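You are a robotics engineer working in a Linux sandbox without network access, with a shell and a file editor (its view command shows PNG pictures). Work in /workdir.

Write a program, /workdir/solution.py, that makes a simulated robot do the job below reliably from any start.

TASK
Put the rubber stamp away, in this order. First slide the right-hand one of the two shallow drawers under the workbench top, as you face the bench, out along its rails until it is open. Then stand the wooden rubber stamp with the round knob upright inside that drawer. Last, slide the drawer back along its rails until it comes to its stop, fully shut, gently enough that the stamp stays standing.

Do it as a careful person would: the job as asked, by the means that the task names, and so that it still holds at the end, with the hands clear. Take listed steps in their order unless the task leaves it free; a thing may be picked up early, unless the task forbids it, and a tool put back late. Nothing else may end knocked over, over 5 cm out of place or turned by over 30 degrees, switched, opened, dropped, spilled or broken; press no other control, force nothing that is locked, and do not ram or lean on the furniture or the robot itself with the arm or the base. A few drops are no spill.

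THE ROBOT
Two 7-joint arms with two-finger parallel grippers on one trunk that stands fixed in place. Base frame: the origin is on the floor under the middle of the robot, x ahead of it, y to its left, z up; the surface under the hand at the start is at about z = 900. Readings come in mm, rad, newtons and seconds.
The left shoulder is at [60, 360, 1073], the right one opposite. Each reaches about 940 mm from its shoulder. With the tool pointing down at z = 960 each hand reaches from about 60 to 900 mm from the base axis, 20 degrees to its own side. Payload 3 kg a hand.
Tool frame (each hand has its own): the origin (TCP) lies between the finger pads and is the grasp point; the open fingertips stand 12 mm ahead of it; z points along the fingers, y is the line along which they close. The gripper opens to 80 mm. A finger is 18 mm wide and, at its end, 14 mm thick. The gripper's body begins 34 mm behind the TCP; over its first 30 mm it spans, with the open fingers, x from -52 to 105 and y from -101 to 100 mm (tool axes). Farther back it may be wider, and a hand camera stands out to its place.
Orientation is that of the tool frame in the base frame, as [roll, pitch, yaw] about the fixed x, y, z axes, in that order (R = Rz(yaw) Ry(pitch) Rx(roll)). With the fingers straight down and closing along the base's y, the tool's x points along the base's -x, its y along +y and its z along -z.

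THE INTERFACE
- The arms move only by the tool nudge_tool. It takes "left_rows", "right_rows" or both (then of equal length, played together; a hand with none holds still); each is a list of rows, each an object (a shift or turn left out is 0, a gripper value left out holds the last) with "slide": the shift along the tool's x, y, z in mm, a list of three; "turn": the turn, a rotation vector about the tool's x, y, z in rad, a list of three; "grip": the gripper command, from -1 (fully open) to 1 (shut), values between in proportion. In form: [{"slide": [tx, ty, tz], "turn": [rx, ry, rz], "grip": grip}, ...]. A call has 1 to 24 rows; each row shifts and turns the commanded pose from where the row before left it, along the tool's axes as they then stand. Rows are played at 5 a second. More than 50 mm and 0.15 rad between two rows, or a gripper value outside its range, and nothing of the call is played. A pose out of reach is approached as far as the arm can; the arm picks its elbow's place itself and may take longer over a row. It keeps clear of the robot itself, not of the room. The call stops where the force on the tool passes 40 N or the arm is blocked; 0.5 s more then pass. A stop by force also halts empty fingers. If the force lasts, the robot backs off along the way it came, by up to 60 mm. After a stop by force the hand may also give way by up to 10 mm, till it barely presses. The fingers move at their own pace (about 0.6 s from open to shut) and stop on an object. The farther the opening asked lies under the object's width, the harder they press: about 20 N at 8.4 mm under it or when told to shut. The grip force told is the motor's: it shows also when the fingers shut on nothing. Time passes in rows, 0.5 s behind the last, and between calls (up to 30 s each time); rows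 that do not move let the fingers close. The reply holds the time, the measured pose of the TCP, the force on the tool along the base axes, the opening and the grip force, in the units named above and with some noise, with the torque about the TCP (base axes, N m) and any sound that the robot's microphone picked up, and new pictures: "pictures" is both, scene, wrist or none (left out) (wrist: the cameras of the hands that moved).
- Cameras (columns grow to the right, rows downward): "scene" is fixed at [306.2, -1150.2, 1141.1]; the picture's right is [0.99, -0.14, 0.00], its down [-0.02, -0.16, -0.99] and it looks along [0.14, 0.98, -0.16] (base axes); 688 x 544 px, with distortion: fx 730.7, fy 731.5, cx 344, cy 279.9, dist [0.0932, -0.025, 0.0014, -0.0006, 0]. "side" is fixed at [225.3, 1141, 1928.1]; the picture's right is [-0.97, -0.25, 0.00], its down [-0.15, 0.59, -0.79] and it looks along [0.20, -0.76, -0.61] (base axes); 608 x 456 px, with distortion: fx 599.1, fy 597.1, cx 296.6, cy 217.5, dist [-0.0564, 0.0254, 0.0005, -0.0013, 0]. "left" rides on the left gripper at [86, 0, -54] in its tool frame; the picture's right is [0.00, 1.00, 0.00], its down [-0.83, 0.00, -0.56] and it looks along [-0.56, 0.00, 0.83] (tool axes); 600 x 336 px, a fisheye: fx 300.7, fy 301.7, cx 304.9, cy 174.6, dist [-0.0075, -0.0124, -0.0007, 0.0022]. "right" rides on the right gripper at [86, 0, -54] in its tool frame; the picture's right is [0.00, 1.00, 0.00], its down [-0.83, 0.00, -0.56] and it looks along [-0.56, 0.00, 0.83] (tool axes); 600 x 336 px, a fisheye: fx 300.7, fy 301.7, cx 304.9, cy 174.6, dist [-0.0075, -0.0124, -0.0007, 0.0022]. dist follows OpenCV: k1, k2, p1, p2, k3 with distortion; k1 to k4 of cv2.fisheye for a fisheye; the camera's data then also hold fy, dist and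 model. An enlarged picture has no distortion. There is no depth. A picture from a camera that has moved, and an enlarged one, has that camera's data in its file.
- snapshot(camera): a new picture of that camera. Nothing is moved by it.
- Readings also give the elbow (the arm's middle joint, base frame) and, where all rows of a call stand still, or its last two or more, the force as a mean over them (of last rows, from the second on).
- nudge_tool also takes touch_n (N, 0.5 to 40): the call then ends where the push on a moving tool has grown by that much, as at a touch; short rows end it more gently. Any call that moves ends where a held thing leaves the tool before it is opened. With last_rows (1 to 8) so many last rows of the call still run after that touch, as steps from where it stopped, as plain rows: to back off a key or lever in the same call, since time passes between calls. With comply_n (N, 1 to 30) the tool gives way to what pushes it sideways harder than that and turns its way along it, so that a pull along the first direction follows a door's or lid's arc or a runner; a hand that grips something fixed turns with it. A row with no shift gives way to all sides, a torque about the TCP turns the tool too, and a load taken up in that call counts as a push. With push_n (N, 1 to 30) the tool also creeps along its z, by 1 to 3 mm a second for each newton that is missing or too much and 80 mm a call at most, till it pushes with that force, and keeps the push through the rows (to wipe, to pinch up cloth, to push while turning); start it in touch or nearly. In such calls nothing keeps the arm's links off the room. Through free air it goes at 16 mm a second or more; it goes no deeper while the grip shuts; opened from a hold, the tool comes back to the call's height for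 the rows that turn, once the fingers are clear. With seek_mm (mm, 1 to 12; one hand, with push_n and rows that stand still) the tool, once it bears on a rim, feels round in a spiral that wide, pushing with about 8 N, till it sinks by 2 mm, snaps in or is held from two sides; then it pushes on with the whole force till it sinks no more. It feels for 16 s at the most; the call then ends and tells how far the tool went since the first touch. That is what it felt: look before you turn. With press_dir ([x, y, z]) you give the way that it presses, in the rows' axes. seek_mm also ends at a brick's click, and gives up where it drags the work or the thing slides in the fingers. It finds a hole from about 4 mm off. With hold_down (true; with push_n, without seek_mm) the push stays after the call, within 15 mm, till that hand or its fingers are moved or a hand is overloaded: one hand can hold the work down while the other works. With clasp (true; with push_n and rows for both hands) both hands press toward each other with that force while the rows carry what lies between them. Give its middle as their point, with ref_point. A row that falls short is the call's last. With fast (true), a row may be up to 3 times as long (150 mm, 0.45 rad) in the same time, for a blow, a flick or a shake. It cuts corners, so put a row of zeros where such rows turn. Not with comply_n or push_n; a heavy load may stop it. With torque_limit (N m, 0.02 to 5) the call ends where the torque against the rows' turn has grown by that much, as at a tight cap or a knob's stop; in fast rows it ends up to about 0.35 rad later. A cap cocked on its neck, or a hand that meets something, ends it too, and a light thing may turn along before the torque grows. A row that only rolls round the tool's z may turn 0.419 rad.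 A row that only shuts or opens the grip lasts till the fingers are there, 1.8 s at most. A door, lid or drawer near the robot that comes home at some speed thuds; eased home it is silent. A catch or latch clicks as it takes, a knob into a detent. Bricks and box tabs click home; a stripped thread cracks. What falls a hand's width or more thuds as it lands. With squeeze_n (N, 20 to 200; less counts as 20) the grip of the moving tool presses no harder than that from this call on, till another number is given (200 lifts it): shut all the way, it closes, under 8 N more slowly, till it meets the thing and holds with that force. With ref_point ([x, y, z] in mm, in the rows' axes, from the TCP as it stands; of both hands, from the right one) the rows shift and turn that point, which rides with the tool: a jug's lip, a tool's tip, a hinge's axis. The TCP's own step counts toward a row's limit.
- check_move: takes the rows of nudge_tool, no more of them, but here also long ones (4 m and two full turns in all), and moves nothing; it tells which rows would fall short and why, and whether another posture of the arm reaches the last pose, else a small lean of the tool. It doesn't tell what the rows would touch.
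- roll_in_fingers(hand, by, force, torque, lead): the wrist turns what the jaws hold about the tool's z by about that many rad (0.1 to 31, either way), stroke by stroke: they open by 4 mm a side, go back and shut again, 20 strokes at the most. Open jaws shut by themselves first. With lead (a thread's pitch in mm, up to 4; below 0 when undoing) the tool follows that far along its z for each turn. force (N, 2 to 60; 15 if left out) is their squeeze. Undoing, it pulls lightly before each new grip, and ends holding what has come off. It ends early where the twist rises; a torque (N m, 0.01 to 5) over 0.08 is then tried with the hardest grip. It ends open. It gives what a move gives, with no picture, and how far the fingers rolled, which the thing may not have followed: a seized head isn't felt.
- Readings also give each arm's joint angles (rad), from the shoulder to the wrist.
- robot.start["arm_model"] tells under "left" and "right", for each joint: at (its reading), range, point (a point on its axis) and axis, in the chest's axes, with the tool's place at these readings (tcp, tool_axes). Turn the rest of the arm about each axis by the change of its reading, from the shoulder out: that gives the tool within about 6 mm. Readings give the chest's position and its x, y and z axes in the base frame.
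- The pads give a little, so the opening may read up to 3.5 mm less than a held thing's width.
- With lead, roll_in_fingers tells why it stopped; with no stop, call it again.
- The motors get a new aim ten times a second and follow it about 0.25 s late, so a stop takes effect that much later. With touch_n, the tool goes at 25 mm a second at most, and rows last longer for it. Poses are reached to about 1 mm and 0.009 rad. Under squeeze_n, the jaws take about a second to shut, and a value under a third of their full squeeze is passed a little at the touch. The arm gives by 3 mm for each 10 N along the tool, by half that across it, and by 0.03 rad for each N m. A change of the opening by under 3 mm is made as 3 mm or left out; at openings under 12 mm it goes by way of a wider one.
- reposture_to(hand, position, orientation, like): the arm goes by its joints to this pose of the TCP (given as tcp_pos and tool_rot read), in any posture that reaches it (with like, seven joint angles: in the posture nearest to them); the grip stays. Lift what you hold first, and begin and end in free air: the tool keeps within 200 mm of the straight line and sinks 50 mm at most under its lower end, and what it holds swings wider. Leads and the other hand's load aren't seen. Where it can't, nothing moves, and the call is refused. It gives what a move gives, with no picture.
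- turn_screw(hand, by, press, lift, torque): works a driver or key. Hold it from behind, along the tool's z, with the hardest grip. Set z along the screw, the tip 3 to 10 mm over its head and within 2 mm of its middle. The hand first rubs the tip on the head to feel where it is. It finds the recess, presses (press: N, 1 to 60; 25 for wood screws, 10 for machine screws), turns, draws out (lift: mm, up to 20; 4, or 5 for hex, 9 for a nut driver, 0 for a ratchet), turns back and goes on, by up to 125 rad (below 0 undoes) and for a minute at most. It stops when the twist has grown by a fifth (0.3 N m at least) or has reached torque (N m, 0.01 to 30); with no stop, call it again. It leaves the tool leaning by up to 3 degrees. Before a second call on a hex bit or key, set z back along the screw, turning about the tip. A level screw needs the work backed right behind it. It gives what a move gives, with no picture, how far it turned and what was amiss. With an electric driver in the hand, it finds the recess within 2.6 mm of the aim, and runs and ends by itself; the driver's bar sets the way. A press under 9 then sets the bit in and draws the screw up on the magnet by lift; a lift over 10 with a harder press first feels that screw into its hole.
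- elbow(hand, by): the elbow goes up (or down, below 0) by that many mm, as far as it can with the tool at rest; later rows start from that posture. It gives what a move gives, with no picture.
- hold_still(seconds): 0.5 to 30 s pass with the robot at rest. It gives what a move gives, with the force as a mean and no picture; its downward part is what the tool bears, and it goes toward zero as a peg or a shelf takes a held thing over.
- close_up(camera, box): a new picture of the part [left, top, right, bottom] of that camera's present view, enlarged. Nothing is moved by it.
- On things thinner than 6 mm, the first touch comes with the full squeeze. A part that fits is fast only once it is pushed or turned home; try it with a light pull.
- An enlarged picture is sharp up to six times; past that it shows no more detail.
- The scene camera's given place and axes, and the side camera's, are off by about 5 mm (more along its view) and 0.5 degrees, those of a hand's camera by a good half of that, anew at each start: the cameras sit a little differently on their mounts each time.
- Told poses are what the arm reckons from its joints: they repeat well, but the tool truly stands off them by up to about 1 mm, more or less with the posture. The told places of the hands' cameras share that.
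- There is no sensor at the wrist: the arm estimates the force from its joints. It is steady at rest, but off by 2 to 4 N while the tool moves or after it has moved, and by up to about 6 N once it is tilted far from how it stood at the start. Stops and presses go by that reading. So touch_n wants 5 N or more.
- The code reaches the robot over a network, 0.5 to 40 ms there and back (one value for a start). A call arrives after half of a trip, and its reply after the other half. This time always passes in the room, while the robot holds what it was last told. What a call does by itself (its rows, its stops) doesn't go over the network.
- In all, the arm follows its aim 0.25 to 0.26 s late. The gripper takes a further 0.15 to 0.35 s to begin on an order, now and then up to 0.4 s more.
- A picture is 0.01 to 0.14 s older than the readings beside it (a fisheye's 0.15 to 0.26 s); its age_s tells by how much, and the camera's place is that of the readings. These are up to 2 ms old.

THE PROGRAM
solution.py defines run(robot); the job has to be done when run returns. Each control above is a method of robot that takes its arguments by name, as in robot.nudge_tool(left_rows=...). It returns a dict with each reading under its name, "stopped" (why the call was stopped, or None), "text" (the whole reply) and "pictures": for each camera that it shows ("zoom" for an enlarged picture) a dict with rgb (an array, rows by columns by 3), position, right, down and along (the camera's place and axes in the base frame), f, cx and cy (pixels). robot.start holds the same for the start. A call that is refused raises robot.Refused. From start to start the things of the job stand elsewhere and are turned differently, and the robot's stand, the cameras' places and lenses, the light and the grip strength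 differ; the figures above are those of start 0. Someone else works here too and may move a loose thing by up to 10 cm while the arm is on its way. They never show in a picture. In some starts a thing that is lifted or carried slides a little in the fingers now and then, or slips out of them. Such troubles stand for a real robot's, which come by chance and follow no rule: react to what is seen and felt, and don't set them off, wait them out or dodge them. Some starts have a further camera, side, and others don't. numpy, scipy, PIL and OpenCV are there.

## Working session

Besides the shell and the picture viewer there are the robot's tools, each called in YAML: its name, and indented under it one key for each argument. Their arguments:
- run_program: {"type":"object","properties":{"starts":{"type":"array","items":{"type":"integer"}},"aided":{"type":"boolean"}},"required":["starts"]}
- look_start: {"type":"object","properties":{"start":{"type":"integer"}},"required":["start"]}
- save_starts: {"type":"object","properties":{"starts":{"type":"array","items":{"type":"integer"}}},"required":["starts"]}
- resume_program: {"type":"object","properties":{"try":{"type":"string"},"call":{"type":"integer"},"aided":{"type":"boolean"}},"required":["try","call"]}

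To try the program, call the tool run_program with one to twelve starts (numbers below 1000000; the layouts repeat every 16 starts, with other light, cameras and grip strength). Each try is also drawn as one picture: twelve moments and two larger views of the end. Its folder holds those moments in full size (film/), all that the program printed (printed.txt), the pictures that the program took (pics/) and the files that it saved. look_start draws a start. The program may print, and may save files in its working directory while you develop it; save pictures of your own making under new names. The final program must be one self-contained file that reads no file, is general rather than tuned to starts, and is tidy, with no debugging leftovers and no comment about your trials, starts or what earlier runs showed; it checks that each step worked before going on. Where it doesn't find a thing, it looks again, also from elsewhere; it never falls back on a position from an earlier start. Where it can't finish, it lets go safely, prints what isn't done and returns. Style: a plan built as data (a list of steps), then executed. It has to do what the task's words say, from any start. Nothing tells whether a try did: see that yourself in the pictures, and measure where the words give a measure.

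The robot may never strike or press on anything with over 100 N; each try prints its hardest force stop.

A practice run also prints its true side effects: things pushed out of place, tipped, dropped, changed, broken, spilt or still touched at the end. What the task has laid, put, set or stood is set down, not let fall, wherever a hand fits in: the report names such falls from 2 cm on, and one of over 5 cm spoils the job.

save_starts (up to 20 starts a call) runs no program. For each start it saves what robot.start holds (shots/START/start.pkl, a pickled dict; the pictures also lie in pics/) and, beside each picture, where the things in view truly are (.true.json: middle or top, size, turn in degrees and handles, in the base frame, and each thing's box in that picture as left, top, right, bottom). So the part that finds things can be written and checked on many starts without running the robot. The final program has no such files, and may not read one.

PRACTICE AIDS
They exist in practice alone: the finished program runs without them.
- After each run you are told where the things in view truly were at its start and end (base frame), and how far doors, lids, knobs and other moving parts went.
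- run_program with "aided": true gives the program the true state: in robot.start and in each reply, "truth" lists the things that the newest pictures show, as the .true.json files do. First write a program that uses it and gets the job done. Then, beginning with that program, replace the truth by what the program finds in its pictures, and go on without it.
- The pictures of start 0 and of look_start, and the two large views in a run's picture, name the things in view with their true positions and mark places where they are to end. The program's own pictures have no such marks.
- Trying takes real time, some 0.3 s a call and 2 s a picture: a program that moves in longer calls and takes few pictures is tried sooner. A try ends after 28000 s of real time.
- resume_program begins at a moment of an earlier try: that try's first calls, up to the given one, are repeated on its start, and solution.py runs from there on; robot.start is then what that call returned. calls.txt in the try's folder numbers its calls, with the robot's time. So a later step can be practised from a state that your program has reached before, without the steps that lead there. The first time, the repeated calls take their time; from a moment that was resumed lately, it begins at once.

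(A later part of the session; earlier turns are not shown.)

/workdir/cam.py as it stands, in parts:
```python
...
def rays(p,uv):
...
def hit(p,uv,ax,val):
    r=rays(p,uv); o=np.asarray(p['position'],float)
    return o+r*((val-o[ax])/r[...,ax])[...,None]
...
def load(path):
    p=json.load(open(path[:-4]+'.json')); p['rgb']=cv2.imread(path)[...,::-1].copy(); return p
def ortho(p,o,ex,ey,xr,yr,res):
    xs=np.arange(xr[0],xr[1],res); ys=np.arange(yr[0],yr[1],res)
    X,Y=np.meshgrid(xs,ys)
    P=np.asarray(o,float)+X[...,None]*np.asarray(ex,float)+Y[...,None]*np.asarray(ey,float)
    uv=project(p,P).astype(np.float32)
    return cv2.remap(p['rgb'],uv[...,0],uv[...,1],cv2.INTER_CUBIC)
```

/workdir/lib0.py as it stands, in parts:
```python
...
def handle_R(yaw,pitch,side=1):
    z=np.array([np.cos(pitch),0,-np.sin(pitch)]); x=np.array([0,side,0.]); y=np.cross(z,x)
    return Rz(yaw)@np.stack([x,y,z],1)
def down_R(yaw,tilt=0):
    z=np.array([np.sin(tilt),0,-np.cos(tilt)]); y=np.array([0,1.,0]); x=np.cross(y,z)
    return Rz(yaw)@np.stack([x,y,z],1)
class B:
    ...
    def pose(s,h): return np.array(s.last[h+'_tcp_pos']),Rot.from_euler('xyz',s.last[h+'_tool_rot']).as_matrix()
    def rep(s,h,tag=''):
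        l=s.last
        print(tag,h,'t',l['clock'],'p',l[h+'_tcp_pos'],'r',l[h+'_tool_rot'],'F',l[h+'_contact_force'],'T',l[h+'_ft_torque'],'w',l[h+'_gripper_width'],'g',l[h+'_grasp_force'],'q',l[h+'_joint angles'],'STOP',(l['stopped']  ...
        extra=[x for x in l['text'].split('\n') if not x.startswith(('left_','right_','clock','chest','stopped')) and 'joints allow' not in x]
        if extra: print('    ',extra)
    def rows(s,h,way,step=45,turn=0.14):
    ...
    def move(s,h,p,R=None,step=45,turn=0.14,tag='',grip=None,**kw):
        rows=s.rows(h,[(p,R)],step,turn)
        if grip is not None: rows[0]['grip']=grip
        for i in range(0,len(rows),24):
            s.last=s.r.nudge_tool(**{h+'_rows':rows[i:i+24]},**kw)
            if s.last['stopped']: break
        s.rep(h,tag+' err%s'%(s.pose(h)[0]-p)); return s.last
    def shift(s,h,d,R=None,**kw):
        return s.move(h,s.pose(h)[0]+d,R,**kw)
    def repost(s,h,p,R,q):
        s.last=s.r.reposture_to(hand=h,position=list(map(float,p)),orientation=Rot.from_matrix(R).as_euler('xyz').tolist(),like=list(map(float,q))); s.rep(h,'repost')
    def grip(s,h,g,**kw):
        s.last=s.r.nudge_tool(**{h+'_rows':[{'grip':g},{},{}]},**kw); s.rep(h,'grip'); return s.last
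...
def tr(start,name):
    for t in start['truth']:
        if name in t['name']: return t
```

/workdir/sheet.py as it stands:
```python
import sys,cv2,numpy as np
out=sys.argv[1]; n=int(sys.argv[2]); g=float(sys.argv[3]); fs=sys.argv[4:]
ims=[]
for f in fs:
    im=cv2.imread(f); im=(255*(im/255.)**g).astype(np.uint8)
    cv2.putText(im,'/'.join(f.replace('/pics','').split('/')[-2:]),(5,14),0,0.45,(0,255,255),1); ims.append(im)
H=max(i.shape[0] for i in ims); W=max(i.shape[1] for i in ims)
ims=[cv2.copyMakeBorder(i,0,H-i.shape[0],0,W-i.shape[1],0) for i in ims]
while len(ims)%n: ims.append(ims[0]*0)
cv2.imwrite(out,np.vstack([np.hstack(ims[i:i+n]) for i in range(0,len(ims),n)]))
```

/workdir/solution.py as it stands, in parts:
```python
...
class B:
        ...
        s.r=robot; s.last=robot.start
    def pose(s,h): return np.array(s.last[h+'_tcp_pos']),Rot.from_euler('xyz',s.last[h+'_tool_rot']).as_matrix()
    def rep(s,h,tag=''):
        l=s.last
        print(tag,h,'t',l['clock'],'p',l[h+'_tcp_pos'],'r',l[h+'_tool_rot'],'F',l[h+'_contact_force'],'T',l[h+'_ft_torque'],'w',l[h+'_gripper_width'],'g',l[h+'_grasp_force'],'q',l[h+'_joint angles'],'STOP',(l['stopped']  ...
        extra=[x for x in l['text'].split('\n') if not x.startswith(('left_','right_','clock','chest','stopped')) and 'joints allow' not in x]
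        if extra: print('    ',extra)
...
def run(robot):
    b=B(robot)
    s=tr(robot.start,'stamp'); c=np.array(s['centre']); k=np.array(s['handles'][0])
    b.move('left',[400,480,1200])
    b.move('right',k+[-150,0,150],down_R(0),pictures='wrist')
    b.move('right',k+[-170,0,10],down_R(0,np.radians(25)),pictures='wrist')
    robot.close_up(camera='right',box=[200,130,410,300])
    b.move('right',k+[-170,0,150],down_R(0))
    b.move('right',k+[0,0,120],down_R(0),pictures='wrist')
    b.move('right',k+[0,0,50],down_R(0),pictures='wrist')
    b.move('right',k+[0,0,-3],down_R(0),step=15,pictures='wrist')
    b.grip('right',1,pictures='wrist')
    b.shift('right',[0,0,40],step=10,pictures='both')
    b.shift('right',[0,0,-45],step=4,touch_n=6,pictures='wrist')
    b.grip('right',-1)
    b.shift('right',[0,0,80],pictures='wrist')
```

run_program:
  starts: [5]
  aided: true

```text
start 5: the program ran to its end; ended at 19 s after 13 calls; force stops 0; side effects: none; picture: runs/006_start5/film.png
truly, at the start (base frame, mm): right dispatch bench drawer middle [845.0, 91.0, 778.0], slid to 0.0 (shut 0.0, open 415.0); rubber stamp middle [725.0, 88.0, 939.0], turned 86.0 degrees; desk fan vanes middle [901.0, -270.0, 1165.0], turned to 0.0 degrees (shut 0.0, open 180.0); desk fan speed dial middle [873.0, -270.0, 947.0], turned to 0.0 degrees (shut 0.0, open 120.0); desk fan middle [943.0, -270.0, 1099.0], turned -90.0 degrees; stock card middle [738.0, 300.0, 900.0], turned -85.0 degrees; sponge middle [968.0, 20.0, 916.0]; stock card middle [748.0, 460.0, 900.0], turned -90.0 degrees; ink pad middle [875.0, 210.0, 907.0], turned -90.0 degrees
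truly, at the end (base frame, mm): right dispatch bench drawer middle [845.0, 91.0, 778.0], slid to 0.0 (shut 0.0, open 415.0); rubber stamp middle [724.0, 87.0, 939.0], turned 85.0 degrees; ink pad middle [875.0, 210.0, 907.0], turned -90.0 degrees; stock card middle [738.0, 300.0, 900.0], turned -85.0 degrees; sponge middle [968.0, 20.0, 916.0]; ink pad lid middle [947.0, 210.0, 902.0], turned to 180.0 degrees (shut 0.0, open 180.0); stock card middle [748.0, 460.0, 900.0], turned -90.0 degrees; desk fan speed dial middle [873.0, -270.0, 947.0], turned to 0.0 degrees (shut 0.0, open 120.0); desk fan middle [943.0, -270.0, 1099.0], turned -90.0 degrees; tumbler middle [1138.0, 80.0, 946.0], turned 180.0 degrees; desk fan vanes middle [901.0, -270.0, 1165.0], turned to 0.0 degrees (shut 0.0, open 180.0)
truly, parts that move: right dispatch bench drawer slides from 0 (shut) to 415 (open) mm: 0 at the start, 0 to 0 on the way, 0 at the end; desk fan vanes turns from 0 (shut) to 180 (open) degrees: 0 at the start, 0 to 0 on the way, 0 at the end; desk fan speed dial turns from 0 (shut) to 120 (open) degrees: 0 at the start, 0 to 0 on the way, 0 at the end; ink pad lid turns from 0 (shut) to 180 (open) degrees: 180 at the start, 180 to 180 on the way, 180 at the end
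 r [3.14, 0.438, 3.14] F [1.3, 1.8, -2.0] T [-0.19, -0.25, -0.16] w 80.1 g 0.0 q [0.726, 0.353, 0.047, 1.951, -0.586, 0.593, 1.22] STOP 
 err[ 0.4 -0.9  0.3] right t 7.7 p [555.4, 87.1, 1111.3] r [3.138, -0.005, 3.14] F [0.6, 0.0, -0.1] T [-0.02, -0.17, -0.16] w 80.1 g 0.0 q [0.574, 0.361, 0.194, 1.482, -0.065, 1.306, 0.775] STOP 
 err[-35.3   0.    6.1] right t 9.6 p [689.7, 88.0, 1087.1] r [-3.14, 0.003, -3.141] F [0.7, 0.0, -0.8] T [-0.09, -0.13, -0.04] w 80.1 g 0.1 q [0.585, 1.028, 0.133, 0.424, -0.119, 1.689, 0.639] STOP 
     ['right hand out of reach, approached as far as the arm can: row 4 (row 4: the arm is stretched; short by 36.0 mm and 0.0 rad)']
 err[-23.6  -0.9  47.1] right t 10.5 p [701.4, 87.1, 1058.1] r [-3.14, 0.003, -3.141] F [1.2, 1.1, -0.2] T [-0.04, -0.05, -0.12] w 80.1 g 0.1 q [0.576, 1.059, 0.129, 0.445, -0.117, 1.639, 0.63] STOP 
     ['right hand out of reach, approached as far as the arm can: row 1 (row 1: the arm is stretched; short by 11.0 mm and 0.0 rad)']
 err[ 0.  -0.5  0.7] right t 12.4 p [725.0, 87.5, 958.7] r [-3.14, 0.005, -3.141] F [0.9, 1.6, 0.8] T [-0.04, -0.08, 0.0] w 80.1 g 0.0 q [0.559, 1.138, 0.106, 0.559, -0.101, 1.443, 0.616] STOP 
grip right t 14.1 p [724.9, 87.3, 958.5] r [3.141, 0.001, 3.14] F [1.3, 0.8, 2.3] T [0.01, -0.03, 0.06] w 30.0 g 34.3 q [0.562, 1.161, 0.099, 0.518, -0.093, 1.464, 0.613] STOP 
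 err[ -1.3   0.1 -31.3] right t 15.0 p [723.6, 87.4, 967.2] r [3.141, 0.001, -3.141] F [0.4, 2.1, 0.4] T [-0.25, -0.12, -0.14] w 30.0 g 33.7 q [0.564, 1.15, 0.099, 0.515, -0.093, 1.478, 0.613] STOP 
     ['right hand out of reach, approached as far as the arm can: row 2 (row 2: the arm is stretched; short by 10.0 mm and 0.0 rad)']
 err[-0.1 -0.7 36.1] right t 16.7 p [723.5, 86.7, 958.3] r [3.141, 0.001, -3.141] F [0.4, 1.4, 0.0] T [-0.13, -0.17, -0.01] w 30.0 g 33.3 q [0.559, 1.115, 0.099, 0.6, -0.093, 1.428, 0.616] STOP stopped in row 5 (right hand): the force on the tool changed by as much as was asked; the 
grip right t 18.6 p [723.5, 86.7, 958.3] r [3.141, 0.001, -3.141] F [0.2, 1.2, 0.4] T [-0.1, -0.17, 0.0] w 79.8 g 0.1 q [0.559, 1.115, 0.099, 0.599, -0.093, 1.428, 0.616] STOP 
 err[ -0.9  -0.7 -58.4] right t 19.3 p [722.6, 86.0, 979.9] r [3.141, 0.003, -3.141] F [1.3, 1.2, 0.3] T [-0.06, -0.21, -0.12] w 79.8 g 0.0 q [0.564, 1.136, 0.098, 0.506, -0.091, 1.497, 0.611] STOP 
     ['right hand out of reach, approached as far as the arm can: row 1 (row 1: the arm is stretched; short by 18.0 mm and 0.0 rad)']
```

```bash
cd /workdir; r=runs/006_start5/pics; ls $r/*.png; cat $r/*zoom*.json; python3 sheet.py v/a.jpg 3 0.8 $(ls $r/*.png | grep -v -e 000_ -e scene)
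```

```text
runs/006_start5/pics/000_left.png
runs/006_start5/pics/000_right.png
runs/006_start5/pics/000_scene.png
runs/006_start5/pics/000_side.png
runs/006_start5/pics/002_right.png
runs/006_start5/pics/003_right.png
runs/006_start5/pics/005_zoom.png
runs/006_start5/pics/007_right.png
runs/006_start5/pics/008_right.png
runs/006_start5/pics/009_right.png
runs/006_start5/pics/011_right.png
runs/006_start5/pics/012_right.png
runs/006_start5/pics/012_scene.png
runs/006_start5/pics/013_right.png
runs/006_start5/pics/015_right.png
{"position": [453.4, 88.9, 984.0], "right": [0.0009, 1.0, 0.0014], "down": [0.5079, -0.0016, 0.8614], "along": [0.8614, -0.0001, -0.5079], "f": 770.1, "cx": 299.4, "cy": 181.1, "age_s": 0.219}
```

View /workdir/v/a.jpg

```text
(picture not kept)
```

```bash
cd /workdir; python3 -c "
from cam import *
def grid(im,x0,y0,res,step=10):
    im=np.ascontiguousarray(im[...,::-1]); im=(255*(im/255.)**0.7).astype(np.uint8)
    H,W=im.shape[:2]
    for x in np.arange(np.ceil(x0/step)*step,x0+W*res,step):
        u=int((x-x0)/res); cv2.line(im,(u,0),(u,6),(0,0,255)); cv2.putText(im,'%d'%x,(u-8,16),0,0.3,(0,0,255))
    for y in np.arange(np.ceil(y0/step)*step,y0+H*res,step):
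        v=int((y-y0)/res); cv2.line(im,(0,v),(6,v),(0,0,255)); cv2.putText(im,'%d'%y,(8,v+3),0,0.3,(0,0,255))
    for x in np.arange(np.ceil(x0/step)*step,x0+W*res,step):
      for y in np.arange(np.ceil(y0/step)*step,y0+H*res,step): cv2.circle(im,(int((x-x0)/res),int((y-y0)/res)),1,(255,0,0),-1)
    return im
p=load('runs/006_start5/pics/005_zoom.png'); q=load('runs/006_start5/pics/003_right.png')
a=grid(ortho(q,[725,88,900],[0,1,0],[0,0,1],(-45,45),(-10,90),0.2),-45,-10,0.2)
b=grid(ortho(p,[725-16,88,900],[0,1,0],[0,0,1],(-45,45),(-10,90),0.2),-45,-10,0.2)
c=grid(ortho(p,[664,91,798],[0,1,0],[1,0,0],(-90,90),(-30,95),0.25),-90,-30,0.25)
cv2.imwrite('v/a.png',np.hstack([a,b,c]))
print('edge',hit(p,[[300,273]],2,900),hit(p,[[300,169]],2,860))
for h in (855,860,865): print(h,hit(p,[[300,169]],2,h))
p=load('runs/005_start6/pics/033_scene.png')
print('front top',[hit(p,[[1174-688,823-544],[1182-688,823-544],[1196-688,1080-544],[1210-688,1080-544]],0,x) for x in (189,)])
p=load('runs/005_start15/pics/029_scene.png')
n=np.array([.7071,-.7071,0]); h=np.array([533.6,-404,798]); r=rays(p,[[888-688,515],[901-688,515],[903-688,541]]); o=np.array(p['position'])
for z in (845,850,855,860):
    P=o+r*((z-o[2])/r[:,2])[:,None]; print(z,(P-h)@n+244.3,(P-h)@np.array([.7071,.7071,0]))
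"
```

```text
edge [[644.58300643  89.00122695 900.        ]] [[656.34850403  89.06747706 860.        ]]
855 [[664.53191145  89.07423017 855.        ]]
860 [[656.34850403  89.06747706 860.        ]]
865 [[648.16509661  89.06072395 865.        ]]
front top [array([[ 189.        , -781.30202282,  687.23902194],
       [ 189.        , -410.81000159,  825.29883338],
       [ 189.        ,  331.58301141,  715.67628594],
       [ 189.        ,  474.91041412,  833.68753203]])]
845 [72.30872822 58.37769644 43.83893117] [396.45871763 395.36545751 440.01013162]
850 [69.83642549 56.05994254 41.68246821] [404.08131939 403.00018773 447.14958035]
855 [67.36412276 53.74218864 39.52600525] [411.70392115 410.63491796 454.28902907]
860 [64.89182003 51.42443474 37.3695423 ] [419.32652291 418.26964818 461.4284778 ]
```

View /workdir/v/a.png

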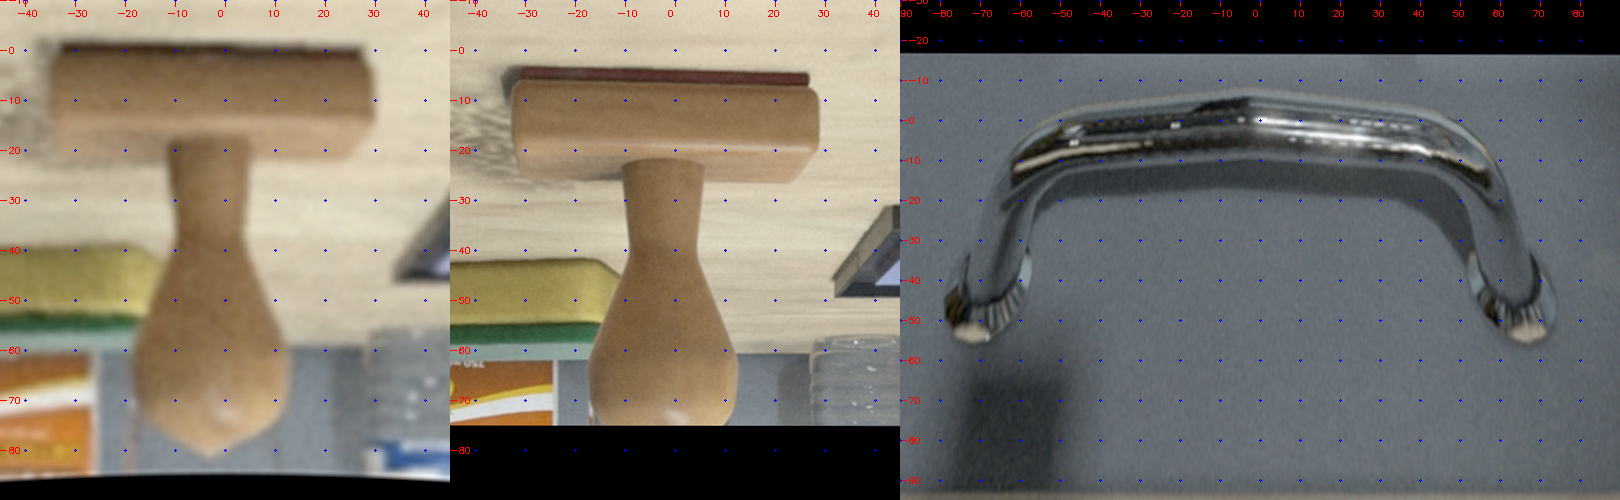

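```bash
cd /workdir; cat > body.py <<'E'
def run(robot):
    b=B(robot)
    d=tr(robot.start,'drawer'); h=np.array(d['handles'][0]); out=np.array(d['axis']); out/=np.linalg.norm(out); yaw=np.arctan2(-out[1],-out[0])
    b.move('left',[330,400,1200]); b.move('right',[330,-400,1200])
    for way in ([([700,300,1000],down_R(0))],[([700,300,1000],down_R(0)),([950,300,960],down_R(0)),([700,300,1000],down_R(0))],[([330,-400,1200],down_R(0))],[([600,300,1000],down_R(1.3)),([600,300,1000],down_R(2.6))]):
        r=robot.check_move(left_rows=b.rows('left',way,step=5000,turn=9)); print({k:v for k,v in r.items()})
    b.move('right',h+out*170+[0,0,300],down_R(yaw))
    b.repost('right',h+out*170+[0,0,250],handle_R(yaw,np.radians(48)),[1.0,0.3,-0.1,2.2,-1.7,0.7,-2.3])
    b.move('right',h+out*110,handle_R(yaw,0),grip=-0.3)
    b.move('right',h+[0,3,6],step=10,touch_n=8)
    b.grip('right',1,comply_n=6)
    b.last=robot.nudge_tool(right_rows=[{}]*5,comply_n=6); b.rep('right')
    b.shift('right',out*24,step=3,comply_n=8)
    b.shift('right',out*90,step=10,comply_n=8)
    b.shift('right',out*60,handle_R(yaw,np.radians(48)),step=10,turn=0.1,comply_n=8)
    b.shift('right',out*270+[0,4,0],step=12,touch_n=14,comply_n=8)
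    b.shift('right',-out*3)
    b.grip('right',0.2)
    b.shift('right',-b.pose('right')[1][:,2]*40)
    b.shift('right',[0,0,200])
    b.move('right',h+out*170+[0,0,250])
    b.repost('right',h+out*170+[0,0,300],down_R(yaw),[0.5,0,0.2,1.9,0,1.25,0.7])
E
cat lib0.py body.py > solution.py
```

```text
(no output)
```

run_program:
  starts: [8]
  aided: true

```text
start 8: the program ran to its end; ended at 57 s after 22 calls; force stops 0; side effects: none; picture: runs/007_start8/film.png
truly, at the start (base frame, mm): right dispatch bench drawer middle [745.0, 141.0, 778.0], slid to 0.0 (shut 0.0, open 415.0); rubber stamp middle [867.0, 366.0, 939.0], turned -29.0 degrees; stock card middle [648.0, 510.0, 900.0], turned -90.0 degrees; boxed bulb middle [678.0, 670.0, 957.0], turned -77.0 degrees; stock card middle [638.0, 350.0, 900.0], turned -85.0 degrees; desk fan vanes middle [801.0, -220.0, 1165.0], turned to 0.0 degrees (shut 0.0, open 180.0); boxed bulb middle [648.0, 780.0, 957.0], turned -90.0 degrees; desk fan speed dial middle [773.0, -220.0, 947.0], turned to 0.0 degrees (shut 0.0, open 120.0); sponge middle [868.0, 70.0, 916.0]; desk fan middle [843.0, -220.0, 1099.0], turned -90.0 degrees; front open carton flap middle [853.0, 700.0, 1078.0], turned to 135.0 degrees (shut 0.0, open 150.0)
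truly, at the end (base frame, mm): right dispatch bench drawer middle [331.0, 141.0, 778.0], slid to 413.4 (shut 0.0, open 415.0); rubber stamp middle [867.0, 366.0, 939.0], turned -29.0 degrees; right dispatch bench drawer inside top [434.0, 141.0, 747.0], turned -90.0 degrees; stock card middle [638.0, 350.0, 900.0], turned -85.0 degrees
truly, parts that move: right dispatch bench drawer slides from 0 (shut) to 415 (open) mm: 0 at the start, 0 to 414.8 on the way, 413.4 at the end; desk fan vanes turns from 0 (shut) to 180 (open) degrees: 0 at the start, 0 to 0 on the way, 0 at the end; desk fan speed dial turns from 0 (shut) to 120 (open) degrees: 0 at the start, 0 to 0 on the way, 0 at the end; front open carton flap turns from 0 (shut) to 150 (open) degrees: 135 at the start, 135 to 135 on the way, 135 at the end
] r [1.573, 0.003, 1.573] F [1.7, 0.0, -12.8] T [-0.49, -0.39, 0.28] w 11.4 g 22.1 q [0.93, 0.967, 0.084, 1.714, -2.138, 1.368, -2.0] STOP 
 right t 26.2 p [564.5, 142.3, 798.3] r [1.571, 0.003, 1.573] F [1.2, -3.7, -11.3] T [-0.5, -0.39, 0.3] w 11.4 g 22.1 q [0.93, 0.967, 0.084, 1.712, -2.136, 1.37, -2.0] STOP 
 err[4.9 0.1 0. ] right t 28.3 p [545.4, 142.4, 798.3] r [1.529, 0.001, 1.547] F [9.4, -4.1, -6.9] T [-0.41, -0.31, 0.03] w 11.4 g 21.9 q [0.969, 0.976, 0.087, 1.73, -2.1, 1.45, -1.986] STOP 
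 err[-1.7 -0.2  0.2] right t 30.7 p [453.7, 142.2, 798.5] r [1.531, 0.0, 1.548] F [5.7, -6.0, -5.4] T [-0.45, -0.34, 0.15] w 11.4 g 22.0 q [1.07, 0.911, 0.145, 1.885, -1.99, 1.578, -1.939] STOP 
 err[2.6 0.6 3.3] right t 33.0 p [396.3, 142.8, 801.8] r [2.398, -0.012, 1.563] F [4.8, -5.3, 0.3] T [0.23, -0.16, -0.34] w 11.8 g 21.9 q [0.73, 0.62, 0.37, 2.049, -1.592, 0.808, -2.339] STOP 
 err[19.5 -3.7  0.1] right t 44.1 p [145.8, 143.1, 801.9] r [2.381, -0.032, 1.559] F [-5.3, -2.7, -9.3] T [0.04, -0.32, -0.21] w 11.8 g 22.0 q [1.026, 0.559, 0.574, 2.222, -1.379, 1.086, -2.046] STOP stopped in row 23 (right hand): the force on the tool changed by as much as was asked; the
 err[-1.4  0.1  0.1] right t 44.9 p [147.4, 143.2, 802.0] r [2.381, -0.032, 1.559] F [-6.3, -3.5, -9.9] T [0.11, -0.25, -0.18] w 11.8 g 22.2 q [1.023, 0.557, 0.572, 2.222, -1.381, 1.082, -2.046] STOP 
grip right t 46.8 p [147.4, 143.2, 802.0] r [2.379, -0.035, 1.557] F [0.5, 0.5, -2.6] T [-0.24, -0.21, -0.01] w 31.5 g 0.1 q [1.025, 0.559, 0.572, 2.222, -1.381, 1.084, -2.04] STOP 
 err[ 1.34 -0.97  0.3 ] right t 47.6 p [121.1, 141.6, 831.2] r [2.384, -0.025, 1.566] F [0.9, -1.3, -3.1] T [-0.01, -0.06, 0.15] w 31.5 g 0.2 q [1.031, 0.487, 0.628, 2.244, -1.292, 1.11, -2.087] STOP 
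 err[ -0.2   0.2 -75.2] right t 48.9 p [120.9, 141.8, 956.0] r [2.386, -0.023, 1.565] F [-0.8, -0.5, -4.0] T [-0.24, -0.27, -0.09] w 31.5 g 0.1 q [0.932, 0.155, 0.747, 2.293, -1.007, 1.11, -2.368] STOP 
     ['right hand out of reach, approached as far as the arm can: row 4 (row 4: the arm would meet the other arm; short by 35.0 mm and 0.0 rad)']
 err[-0.1 -0.3  1.6] right t 50.9 p [393.9, 140.7, 1049.6] r [2.388, -0.023, 1.564] F [0.2, -0.1, -2.8] T [-0.24, -0.16, 0.0] w 31.5 g 0.0 q [0.618, 0.089, 0.501, 2.145, -1.047, 0.833, -2.88] STOP 
repost right t 56.8 p [394.3, 141.1, 1098.3] r [3.138, 0.003, -3.138] F [-0.3, -0.4, 0.2] T [-0.03, -0.11, -0.15] w 31.5 g 0.1 q [0.752, 0.148, 0.244, 1.815, -0.04, 1.18, 1.005] STOP
```

```bash
cd /workdir; sed -e 's/ T \[[^]]*\]//' -e 's/ right t/ t/' runs/007_start8/printed.txt | head -16 | cut -c1-600
```

```text
 err[-0.4 -0.3 -0.4] left t 1.6 p [329.6, 399.7, 1199.6] r [3.14, 0.004, -3.141] F [-0.9, 1.2, 0.6] w 80.2 g 0.1 q [-0.302, -0.929, 0.099, 2.506, 0.079, 1.557, -0.244] STOP 
 err[0.4 0.9 0.5] t 5.1 p [330.4, -399.1, 1200.5] r [3.141, 0.0, 3.14] F [-0.7, -0.3, -1.1] w 80.2 g 0.1 q [0.291, -0.962, -0.269, 2.492, -0.22, 1.592, 0.131] STOP 
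{'stopped': None, 'text': 'every row is in reach', 'every row is in reach': '', 'truth': [{'name': 'right dispatch bench drawer', 'centre': [745.0, 141.0, 778.0], 'handles': [[564.0, 141.0, 798.0]], 'moves': 'slides', 'axis': [-1.0, 0.0, 0.0], 'now': 0.0, 'shut_open': [0.0, 415.0]}, {'name': 'rubber stamp', 'centre': [867.0, 366.0, 939.0], 'size': [62.0, 32.0, 78.0], 'yaw': -29.0, 'tilt': 0, 'foot_top_z': [900.0, 978.0], 'handles': [[867.0, 366.0, 961.0]]}, {'name': 'stock card', 'centre': [638.0, 350.0, 900.0], 'size': [127.0, 76.0, 0.0], 'yaw': -85.0, 'tilt': 0, 'foot_top_z': [900.0, 900.0]}
{'stopped': None, 'text': 'left hand would fall short: row 2, 3 (row 2: the arm is stretched; short by 94.0 mm and 0.0 rad; another posture of the arm reaches the last pose)', 'left hand would fall short': 'row 2, 3 (row 2: the arm is stretched; short by 94.0 mm and 0.0 rad; another posture of the arm reaches the last pose)', 'truth': [{'name': 'right dispatch bench drawer', 'centre': [745.0, 141.0, 778.0], 'handles': [[564.0, 141.0, 798.0]], 'moves': 'slides', 'axis': [-1.0, 0.0, 0.0], 'now': 0.0, 'shut_open': [0.0, 415.0]}, {'name': 'rubber stamp', 'centre': [867.0, 366.0, 939.0], 'size': [6
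{'stopped': None, 'text': 'left hand would fall short: row 1 (row 1: the arm would meet the other arm; short by 111.0 mm and 0.0 rad; no clear posture reaches the last pose from here)', 'left hand would fall short': 'row 1 (row 1: the arm would meet the other arm; short by 111.0 mm and 0.0 rad; no clear posture reaches the last pose from here)', 'truth': [{'name': 'right dispatch bench drawer', 'centre': [745.0, 141.0, 778.0], 'handles': [[564.0, 141.0, 798.0]], 'moves': 'slides', 'axis': [-1.0, 0.0, 0.0], 'now': 0.0, 'shut_open': [0.0, 415.0]}, {'name': 'rubber stamp', 'centre': [867.0, 366.0
{'stopped': None, 'text': 'every row is in reach', 'every row is in reach': '', 'truth': [{'name': 'right dispatch bench drawer', 'centre': [745.0, 141.0, 778.0], 'handles': [[564.0, 141.0, 798.0]], 'moves': 'slides', 'axis': [-1.0, 0.0, 0.0], 'now': 0.0, 'shut_open': [0.0, 415.0]}, {'name': 'rubber stamp', 'centre': [867.0, 366.0, 939.0], 'size': [62.0, 32.0, 78.0], 'yaw': -29.0, 'tilt': 0, 'foot_top_z': [900.0, 978.0], 'handles': [[867.0, 366.0, 961.0]]}, {'name': 'stock card', 'centre': [638.0, 350.0, 900.0], 'size': [127.0, 76.0, 0.0], 'yaw': -85.0, 'tilt': 0, 'foot_top_z': [900.0, 900.0]}
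 err[-0.3 -1.6  0.7] t 9.1 p [393.7, 139.4, 1098.7] r [3.141, 0.0, 3.14] F [-1.3, -1.2, -1.4] w 80.2 g 0.1 q [0.578, 0.154, 0.429, 1.817, -0.068, 1.185, 1.03] STOP 
repost t 15.9 p [394.1, 141.1, 1048.3] r [2.409, -0.002, 1.572] F [-1.6, -0.3, -3.8] w 80.2 g 0.2 q [0.695, 0.093, 0.421, 2.136, -1.009, 0.833, -2.929] STOP 
 err[-0.1  0.3  1. ] t 17.7 p [453.9, 141.3, 799.0] r [1.569, -0.005, 1.571] F [2.2, 1.0, -5.6] w 52.1 g 0.0 q [1.021, 0.887, 0.183, 1.916, -2.026, 1.55, -1.939] STOP 
 err[ 0.7 -1.5 -1.4] t 22.7 p [564.7, 142.5, 802.6] r [1.572, -0.002, 1.572] F [2.6, -0.9, -4.9] w 52.1 g 0.1 q [0.929, 0.956, 0.086, 1.717, -2.136, 1.367, -2.0] STOP 
grip t 24.6 p [564.5, 142.3, 798.3] r [1.573, 0.003, 1.573] F [1.7, 0.0, -12.8] w 11.4 g 22.1 q [0.93, 0.967, 0.084, 1.714, -2.138, 1.368, -2.0] STOP 
 t 26.2 p [564.5, 142.3, 798.3] r [1.571, 0.003, 1.573] F [1.2, -3.7, -11.3] w 11.4 g 22.1 q [0.93, 0.967, 0.084, 1.712, -2.136, 1.37, -2.0] STOP 
 err[4.9 0.1 0. ] t 28.3 p [545.4, 142.4, 798.3] r [1.529, 0.001, 1.547] F [9.4, -4.1, -6.9] w 11.4 g 21.9 q [0.969, 0.976, 0.087, 1.73, -2.1, 1.45, -1.986] STOP 
 err[-1.7 -0.2  0.2] t 30.7 p [453.7, 142.2, 798.5] r [1.531, 0.0, 1.548] F [5.7, -6.0, -5.4] w 11.4 g 22.0 q [1.07, 0.911, 0.145, 1.885, -1.99, 1.578, -1.939] STOP 
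 err[2.6 0.6 3.3] t 33.0 p [396.3, 142.8, 801.8] r [2.398, -0.012, 1.563] F [4.8, -5.3, 0.3] w 11.8 g 21.9 q [0.73, 0.62, 0.37, 2.049, -1.592, 0.808, -2.339] STOP 
 err[19.5 -3.7  0.1] t 44.1 p [145.8, 143.1, 801.9] r [2.381, -0.032, 1.559] F [-5.3, -2.7, -9.3] w 11.8 g 22.0 q [1.026, 0.559, 0.574, 2.222, -1.379, 1.086, -2.046] STOP stopped in row 23 (right hand): the force on the tool changed by as much as was asked; the
```

```bash
cd /workdir; cat > p_head.py <<'E'
"""Put the rubber stamp away in the right-hand drawer of the workbench.

Lengths are mm, angles rad, forces N; positions are in the robot's base frame.
"""
from dataclasses import dataclass
from itertools import product
from typing import Callable

import cv2
import numpy as np
from scipy.optimize import least_squares, minimize
from scipy.spatial.transform import Rotation

UP = np.array([0.0, 0.0, 1.0])

# The robot.
SHOULDER = {"left": np.array([60.0, 360.0, 1073.0]), "right": np.array([60.0, -360.0, 1073.0])}
PARK = {"left": np.array([330.0, 420.0, 1200.0]), "right": np.array([330.0, -420.0, 1200.0])}
STAND_FRONT, STAND_HALF_WIDTH = 160.0, 490.0
WRIST_OVER_TOOL = [1.0, 0.3, -0.1, 2.2, -1.7, 0.7, -2.3]
ELBOW_UP = [0.5, 0.0, 0.2, 1.9, 0.0, 1.25, 0.7]
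FULL_OPENING, FINGERTIP = 80.0, 12.0
GIVE_ALONG, GIVE_ACROSS = 0.3, 0.15

# The bench, measured from the middle of the shut drawer's handle bar.
TOP_Z, TOP_THICKNESS, TOP_OVERHANG = 900.0, 36.0, 16.0
BAR_BELOW_TOP, BAR_FROM_END, BAR_RADIUS = 102.0, 518.0, 6.0
FRONT_OUTER, FRONT_INNER, FRONT_ABOVE_BAR = 40.0, 58.0, 60.0
DRAWER_HALF_WIDTH, DRAWER_INNER_HALF_WIDTH, FLOOR_BELOW_BAR = 422.0, 390.0, 51.0
LONGEST_PULL, LEAST_OPEN = 450.0, 210.0

# The stamp, measured from the middle of its sole.
KNOB_HEIGHT, KNOB_WIDTH = 62.0, 30.0


class Failed(Exception):
    """A step did not do what it should."""


E
cat > p_motion.py <<'E'
# ---------------------------------------------------------------- geometry

def unit(v):
    return v / np.linalg.norm(v)


def wrap(angle):
    return (angle + np.pi) % (2 * np.pi) - np.pi


def heading(yaw):
    return np.array([np.cos(yaw), np.sin(yaw), 0.0])


def pointing_down(yaw, lean=0.0):
    """Tool axes with the fingers down, leaning toward yaw; the camera rides behind them."""
    z = np.sin(lean) * heading(yaw) - np.cos(lean) * UP
    y = heading(yaw + np.pi / 2)
    return np.column_stack([np.cross(y, z), y, z])


def facing_bar(yaw, dip, hand):
    """Tool axes for a level bar: the jaws close across it, the fingers dip below the horizontal."""
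    z = np.cos(dip) * heading(yaw) - np.sin(dip) * UP
    x = heading(yaw + np.pi / 2) * (1 if hand == "right" else -1)
    return np.column_stack([x, np.cross(z, x), z])


@dataclass
class Bench:
    """The bench's frame: from the shut handle's middle, into the bench, to the left and up."""
    bar: np.ndarray
    yaw: float

    @property
    def axes(self):
        return np.column_stack([heading(self.yaw), heading(self.yaw + np.pi / 2), UP])

    @property
    def floor_z(self):
        return self.bar[2] - FLOOR_BELOW_BAR

    def at(self, inward=0.0, left=0.0, up=0.0):
        return self.bar + self.axes @ [inward, left, up]

    def local(self, points):
        return (points - self.bar) @ self.axes


# ---------------------------------------------------------------- motion

class Hand:
    """One arm. All hands share the latest readings."""

    def __init__(self, robot, name, readings):
        self.robot, self.name, self.readings = robot, name, readings

    def read(self, key):
        return np.array(self.readings[f"{self.name}_{key}"], float)

    @property
    def pos(self):
        return self.read("tcp_pos")

    @property
    def rot(self):
        return Rotation.from_euler("xyz", self.read("tool_rot")).as_matrix()

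    @property
    def width(self):
        return float(self.read("gripper_width"))

    @property
    def force(self):
        return self.read("contact_force")

    def rows(self, path, step, turn=0.14):
        """Rows that lead in straight lines through the poses of path."""
        pos, rot, rows = self.pos, self.rot, []
        for goal, goal_rot in path:
            twist = Rotation.from_matrix(rot.T @ goal_rot).as_rotvec()
            count = int(np.ceil(max(np.linalg.norm(goal - pos) / step, np.linalg.norm(twist) / turn, 1)))
            for _ in range(count):
                rows.append({"slide": (rot.T @ (goal - pos) / count).tolist(), "turn": (twist / count).tolist()})
                rot = rot @ Rotation.from_rotvec(twist / count).as_matrix()
            pos = goal
        return rows

    def play(self, rows, **options):
        """Play rows; returns why they ended early, or None."""
        for first in range(0, len(rows), 24):
            reply = self.robot.nudge_tool(**{f"{self.name}_rows": rows[first:first + 24]}, **options)
            self.readings.update(reply)
            if reply["stopped"]:
                return reply["stopped"]
            if "out of reach" in reply["text"]:
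                return "out of reach"
        return None

    def shift(self, by, rot=None, step=10.0, **options):
        """Move the commanded pose by a vector; returns why that ended early, or None."""
        return self.play(self.rows([(self.pos + by, self.rot if rot is None else rot)], step), **options)

    def follow(self, path, step=45.0, **options):
        """Go through the poses of path in free air."""
        why = self.play(self.rows(path, step), **options)
        if not why and np.linalg.norm(self.pos - path[-1][0]) > 2.5:
            why = self.play(self.rows(path[-1:], step), **options)
        if why:
            raise Failed(f"the {self.name} hand did not get there ({why})")

    def goto(self, pos, rot=None, **options):
        self.follow([(pos, self.rot if rot is None else rot)], **options)

    def feel(self, direction, distance, touch_n=7.0):
        """Creep along direction; True if the tool met something."""
        why = self.shift(direction * distance, step=4.0, touch_n=touch_n)
        if why == "out of reach":
            raise Failed(f"the {self.name} hand did not get there ({why})")
        return why is not None

    def can_follow(self, path):
        reply = self.robot.check_move(**{f"{self.name}_rows": self.rows(path, step=4000.0, turn=7.0)})
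        return "fall short" not in reply["text"]

    def reposture(self, pos, rot, like):
        orientation = Rotation.from_matrix(rot).as_euler("xyz").tolist()
        self.readings.update(self.robot.reposture_to(
            hand=self.name, position=pos.tolist(), orientation=orientation, like=like))
        if self.readings["stopped"] or np.linalg.norm(self.pos - pos) > 15:
            raise Failed(f"the {self.name} arm did not change its posture")

    def set_jaws(self, opening):
        self.play([{"grip": 1 - 2 * opening / FULL_OPENING}, {}, {}])

    def look(self):
        return self.robot.snapshot(camera=self.name)["pictures"][self.name]


E
cat > body.py <<'E'
def log(h,tag):
    l=h.readings; n=h.name
    extra=[x for x in l['text'].split('\n') if not x.startswith(('left_','right_','clock','chest')) and 'joints allow' not in x]
    print(f"{tag:10s} {n} t={l['clock']} p={l[n+'_tcp_pos']} F={l[n+'_contact_force']} w={l[n+'_gripper_width']} g={l[n+'_grasp_force']} q={np.round(l[n+'_joint angles'],1).tolist()}",[e[:110] for e in extra] or '')
def tr(r,name):
    for t in r.get('truth',[]):
        if name in t['name']: return t
def see(h,tag):
    r=h.robot.snapshot(camera=h.name); t=tr(r,'stamp')
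    print('   see',tag,t and (t['centre'],t['yaw'],t['tilt'])); return t
def relieve(h,bias,along):
    f=h.force-bias; f-=along*(f@along)
    return np.where(np.abs(f)>3,f,0)*GIVE_ACROSS
def slide(h,b,bias,legs):
    inward=b.axes[:,0]
    for d,dip,step,opt in legs:
        why=h.shift(inward*d+relieve(h,bias,inward),None if dip is None else facing_bar(b.yaw,np.radians(dip),h.name),step=step,**opt); log(h,'slide')
        if why: return why
def run(robot):
    rd=dict(robot.start); H={n:Hand(robot,n,rd) for n in ('left','right')}
    d=tr(robot.start,'drawer'); out=np.array(d['axis']); b=Bench(np.array(d['handles'][0]),np.arctan2(-out[1],-out[0])); inward=b.axes[:,0]
    st=tr(robot.start,'stamp')
    for n in H: H[n].goto(PARK[n],pointing_down(0))
    for n in H: H[n].look()
    h=H['right']
    h.goto(b.at(-150,-200,330),pointing_down(b.yaw)); h.look()
    h.goto(b.at(-110,0,175),pointing_down(b.yaw,0.4)); h.look()
    h.goto(b.at(-170,0,300),pointing_down(b.yaw))
    h.reposture(b.at(-170,0,250),facing_bar(b.yaw,np.radians(48),'right'),WRIST_OVER_TOOL)
    h.goto(b.at(-90,0,0),facing_bar(b.yaw,0,'right')); h.look()
    h.set_jaws(0); h.goto(b.at(-32)); h.feel(inward,30); log(h,'poke')
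    h.shift(-inward*6); h.set_jaws(45); h.goto(b.at(3),touch_n=8,step=5); bias=h.force
    h.set_jaws(0); log(h,'grip')
    slide(h,b,bias,[(-4,None,2,{})]*5+[(-90,None,12,{}),(-20,16,10,{}),(-20,32,10,{}),(-20,48,10,{})])
    lim=415 if abs(b.yaw)<0.1 else 238
    while True:
        left=lim+(20 if lim>400 else 0)+b.local(h.pos)[0]
        if left<4 or slide(h,b,bias,[(-min(left,90),None,5,dict(touch_n=12))]): break
    h.shift(inward*3); grip=h.pos; s=-b.local(grip)[0]; print('opened',s)
    h.set_jaws(32); h.follow([(grip-h.rot[:,2]*35,h.rot),(grip+UP*135-inward*10,h.rot),(b.at(-170,0,250),h.rot)])
    h.reposture(b.at(-170,0,300),pointing_down(b.yaw),ELBOW_UP); h.set_jaws(80)
    t=see(h,'survey') or st
    h.goto(PARK['right'],pointing_down(0))
    for attempt in range(3):
        knob=np.array(t['centre'])+[0,0,23]
        n=min(H,key=lambda n:np.linalg.norm(knob-SHOULDER[n])); h=H[n]
        v=knob-SHOULDER[n]; dist=np.hypot(*v[:2]); yaw=np.arctan2(v[1],v[0])
        lean=np.radians(np.interp(dist,[640,760,870],[0,20,42])) if s>300 else -0.25
        if s<300: yaw=b.yaw
        R=pointing_down(yaw,lean)
        h.follow([(b.at(-120,b.local(knob)[1],330),R),(knob-R[:,2]*110,R)]); log(h,'view')
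        t=see(h,'view'); knob=np.array(t['centre'])+[0,0,23]
        h.goto(knob-R[:,2]*55); t=see(h,'near'); k2=np.array(t['centre'])+[0,0,23]
        if np.linalg.norm(k2-knob)>5: continue
        h.goto(knob,step=5,touch_n=8); t=see(h,'at'); k2=np.array(t['centre'])+[0,0,23]
        if np.linalg.norm(k2-knob)>5: h.goto(knob-R[:,2]*110); continue
        break
    h.set_jaws(0); log(h,'grasp'); see(h,'grasped')
    h.shift(UP*45); log(h,'lift'); see(h,'lifted')
    R2=pointing_down(b.yaw,lean); place=b.at(-100 if s<300 else -130,np.clip(b.local(knob)[1],-150,150),-FLOOR_BELOW_BAR+KNOB_HEIGHT)
    over=place.copy(); over[2]=h.pos[2]
    why=h.shift(over-h.pos,R2,step=25); log(h,'carried'); see(h,'carried')
    why=h.shift(place+UP*25-h.pos,step=20); log(h,'lowered'); see(h,'lowered')
    h.feel(-UP,35,6); log(h,'down'); print('   off',h.pos-place)
    h.set_jaws(70); h.goto(h.pos-h.rot[:,2]*50+UP*50,step=20); see(h,'placed'); h.goto(h.pos+UP*170); see(h,'above')
    h.goto(PARK[h.name],pointing_down(0))
    h=H['right']; h.goto(b.at(-170,0,300),pointing_down(b.yaw)); h.set_jaws(32)
    R=facing_bar(b.yaw,np.radians(48),'right'); h.reposture(b.at(-170,0,250),R,WRIST_OVER_TOOL)
    h.follow([(grip+UP*135-inward*10,R),(grip-R[:,2]*35,R)]); h.look(); h.goto(grip,step=5,touch_n=8); bias=h.force; h.set_jaws(0); log(h,'regrip')
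    slide(h,b,bias,[((s-170)/2,None,12,{})]*2+[(20,32,10,{}),(20,16,10,{}),(20,0,10,{}),(80,None,10,{})])
    for i in range(4):
        slide(h,b,bias,[(20,None,2,dict(touch_n=15))])
        if rd['stopped']: print('   stop at',b.local(h.pos),rd['stopped'][:80])
        if rd['stopped'] and b.local(h.pos)[0]>-4: break
    h.set_jaws(45); h.goto(b.at(-30)); h.set_jaws(0); h.feel(inward,30); log(h,'poke')
    h.goto(b.at(-100)); h.goto(b.at(-170,0,250),R)
E
cat p_head.py p_motion.py body.py > solution.py
cat > brief.sh <<'E'
for r in "$@"; do echo "== $r"; grep -v -e '^slide' $r/printed.txt | cut -c1-210; done
E
```

```text
(no output)
```

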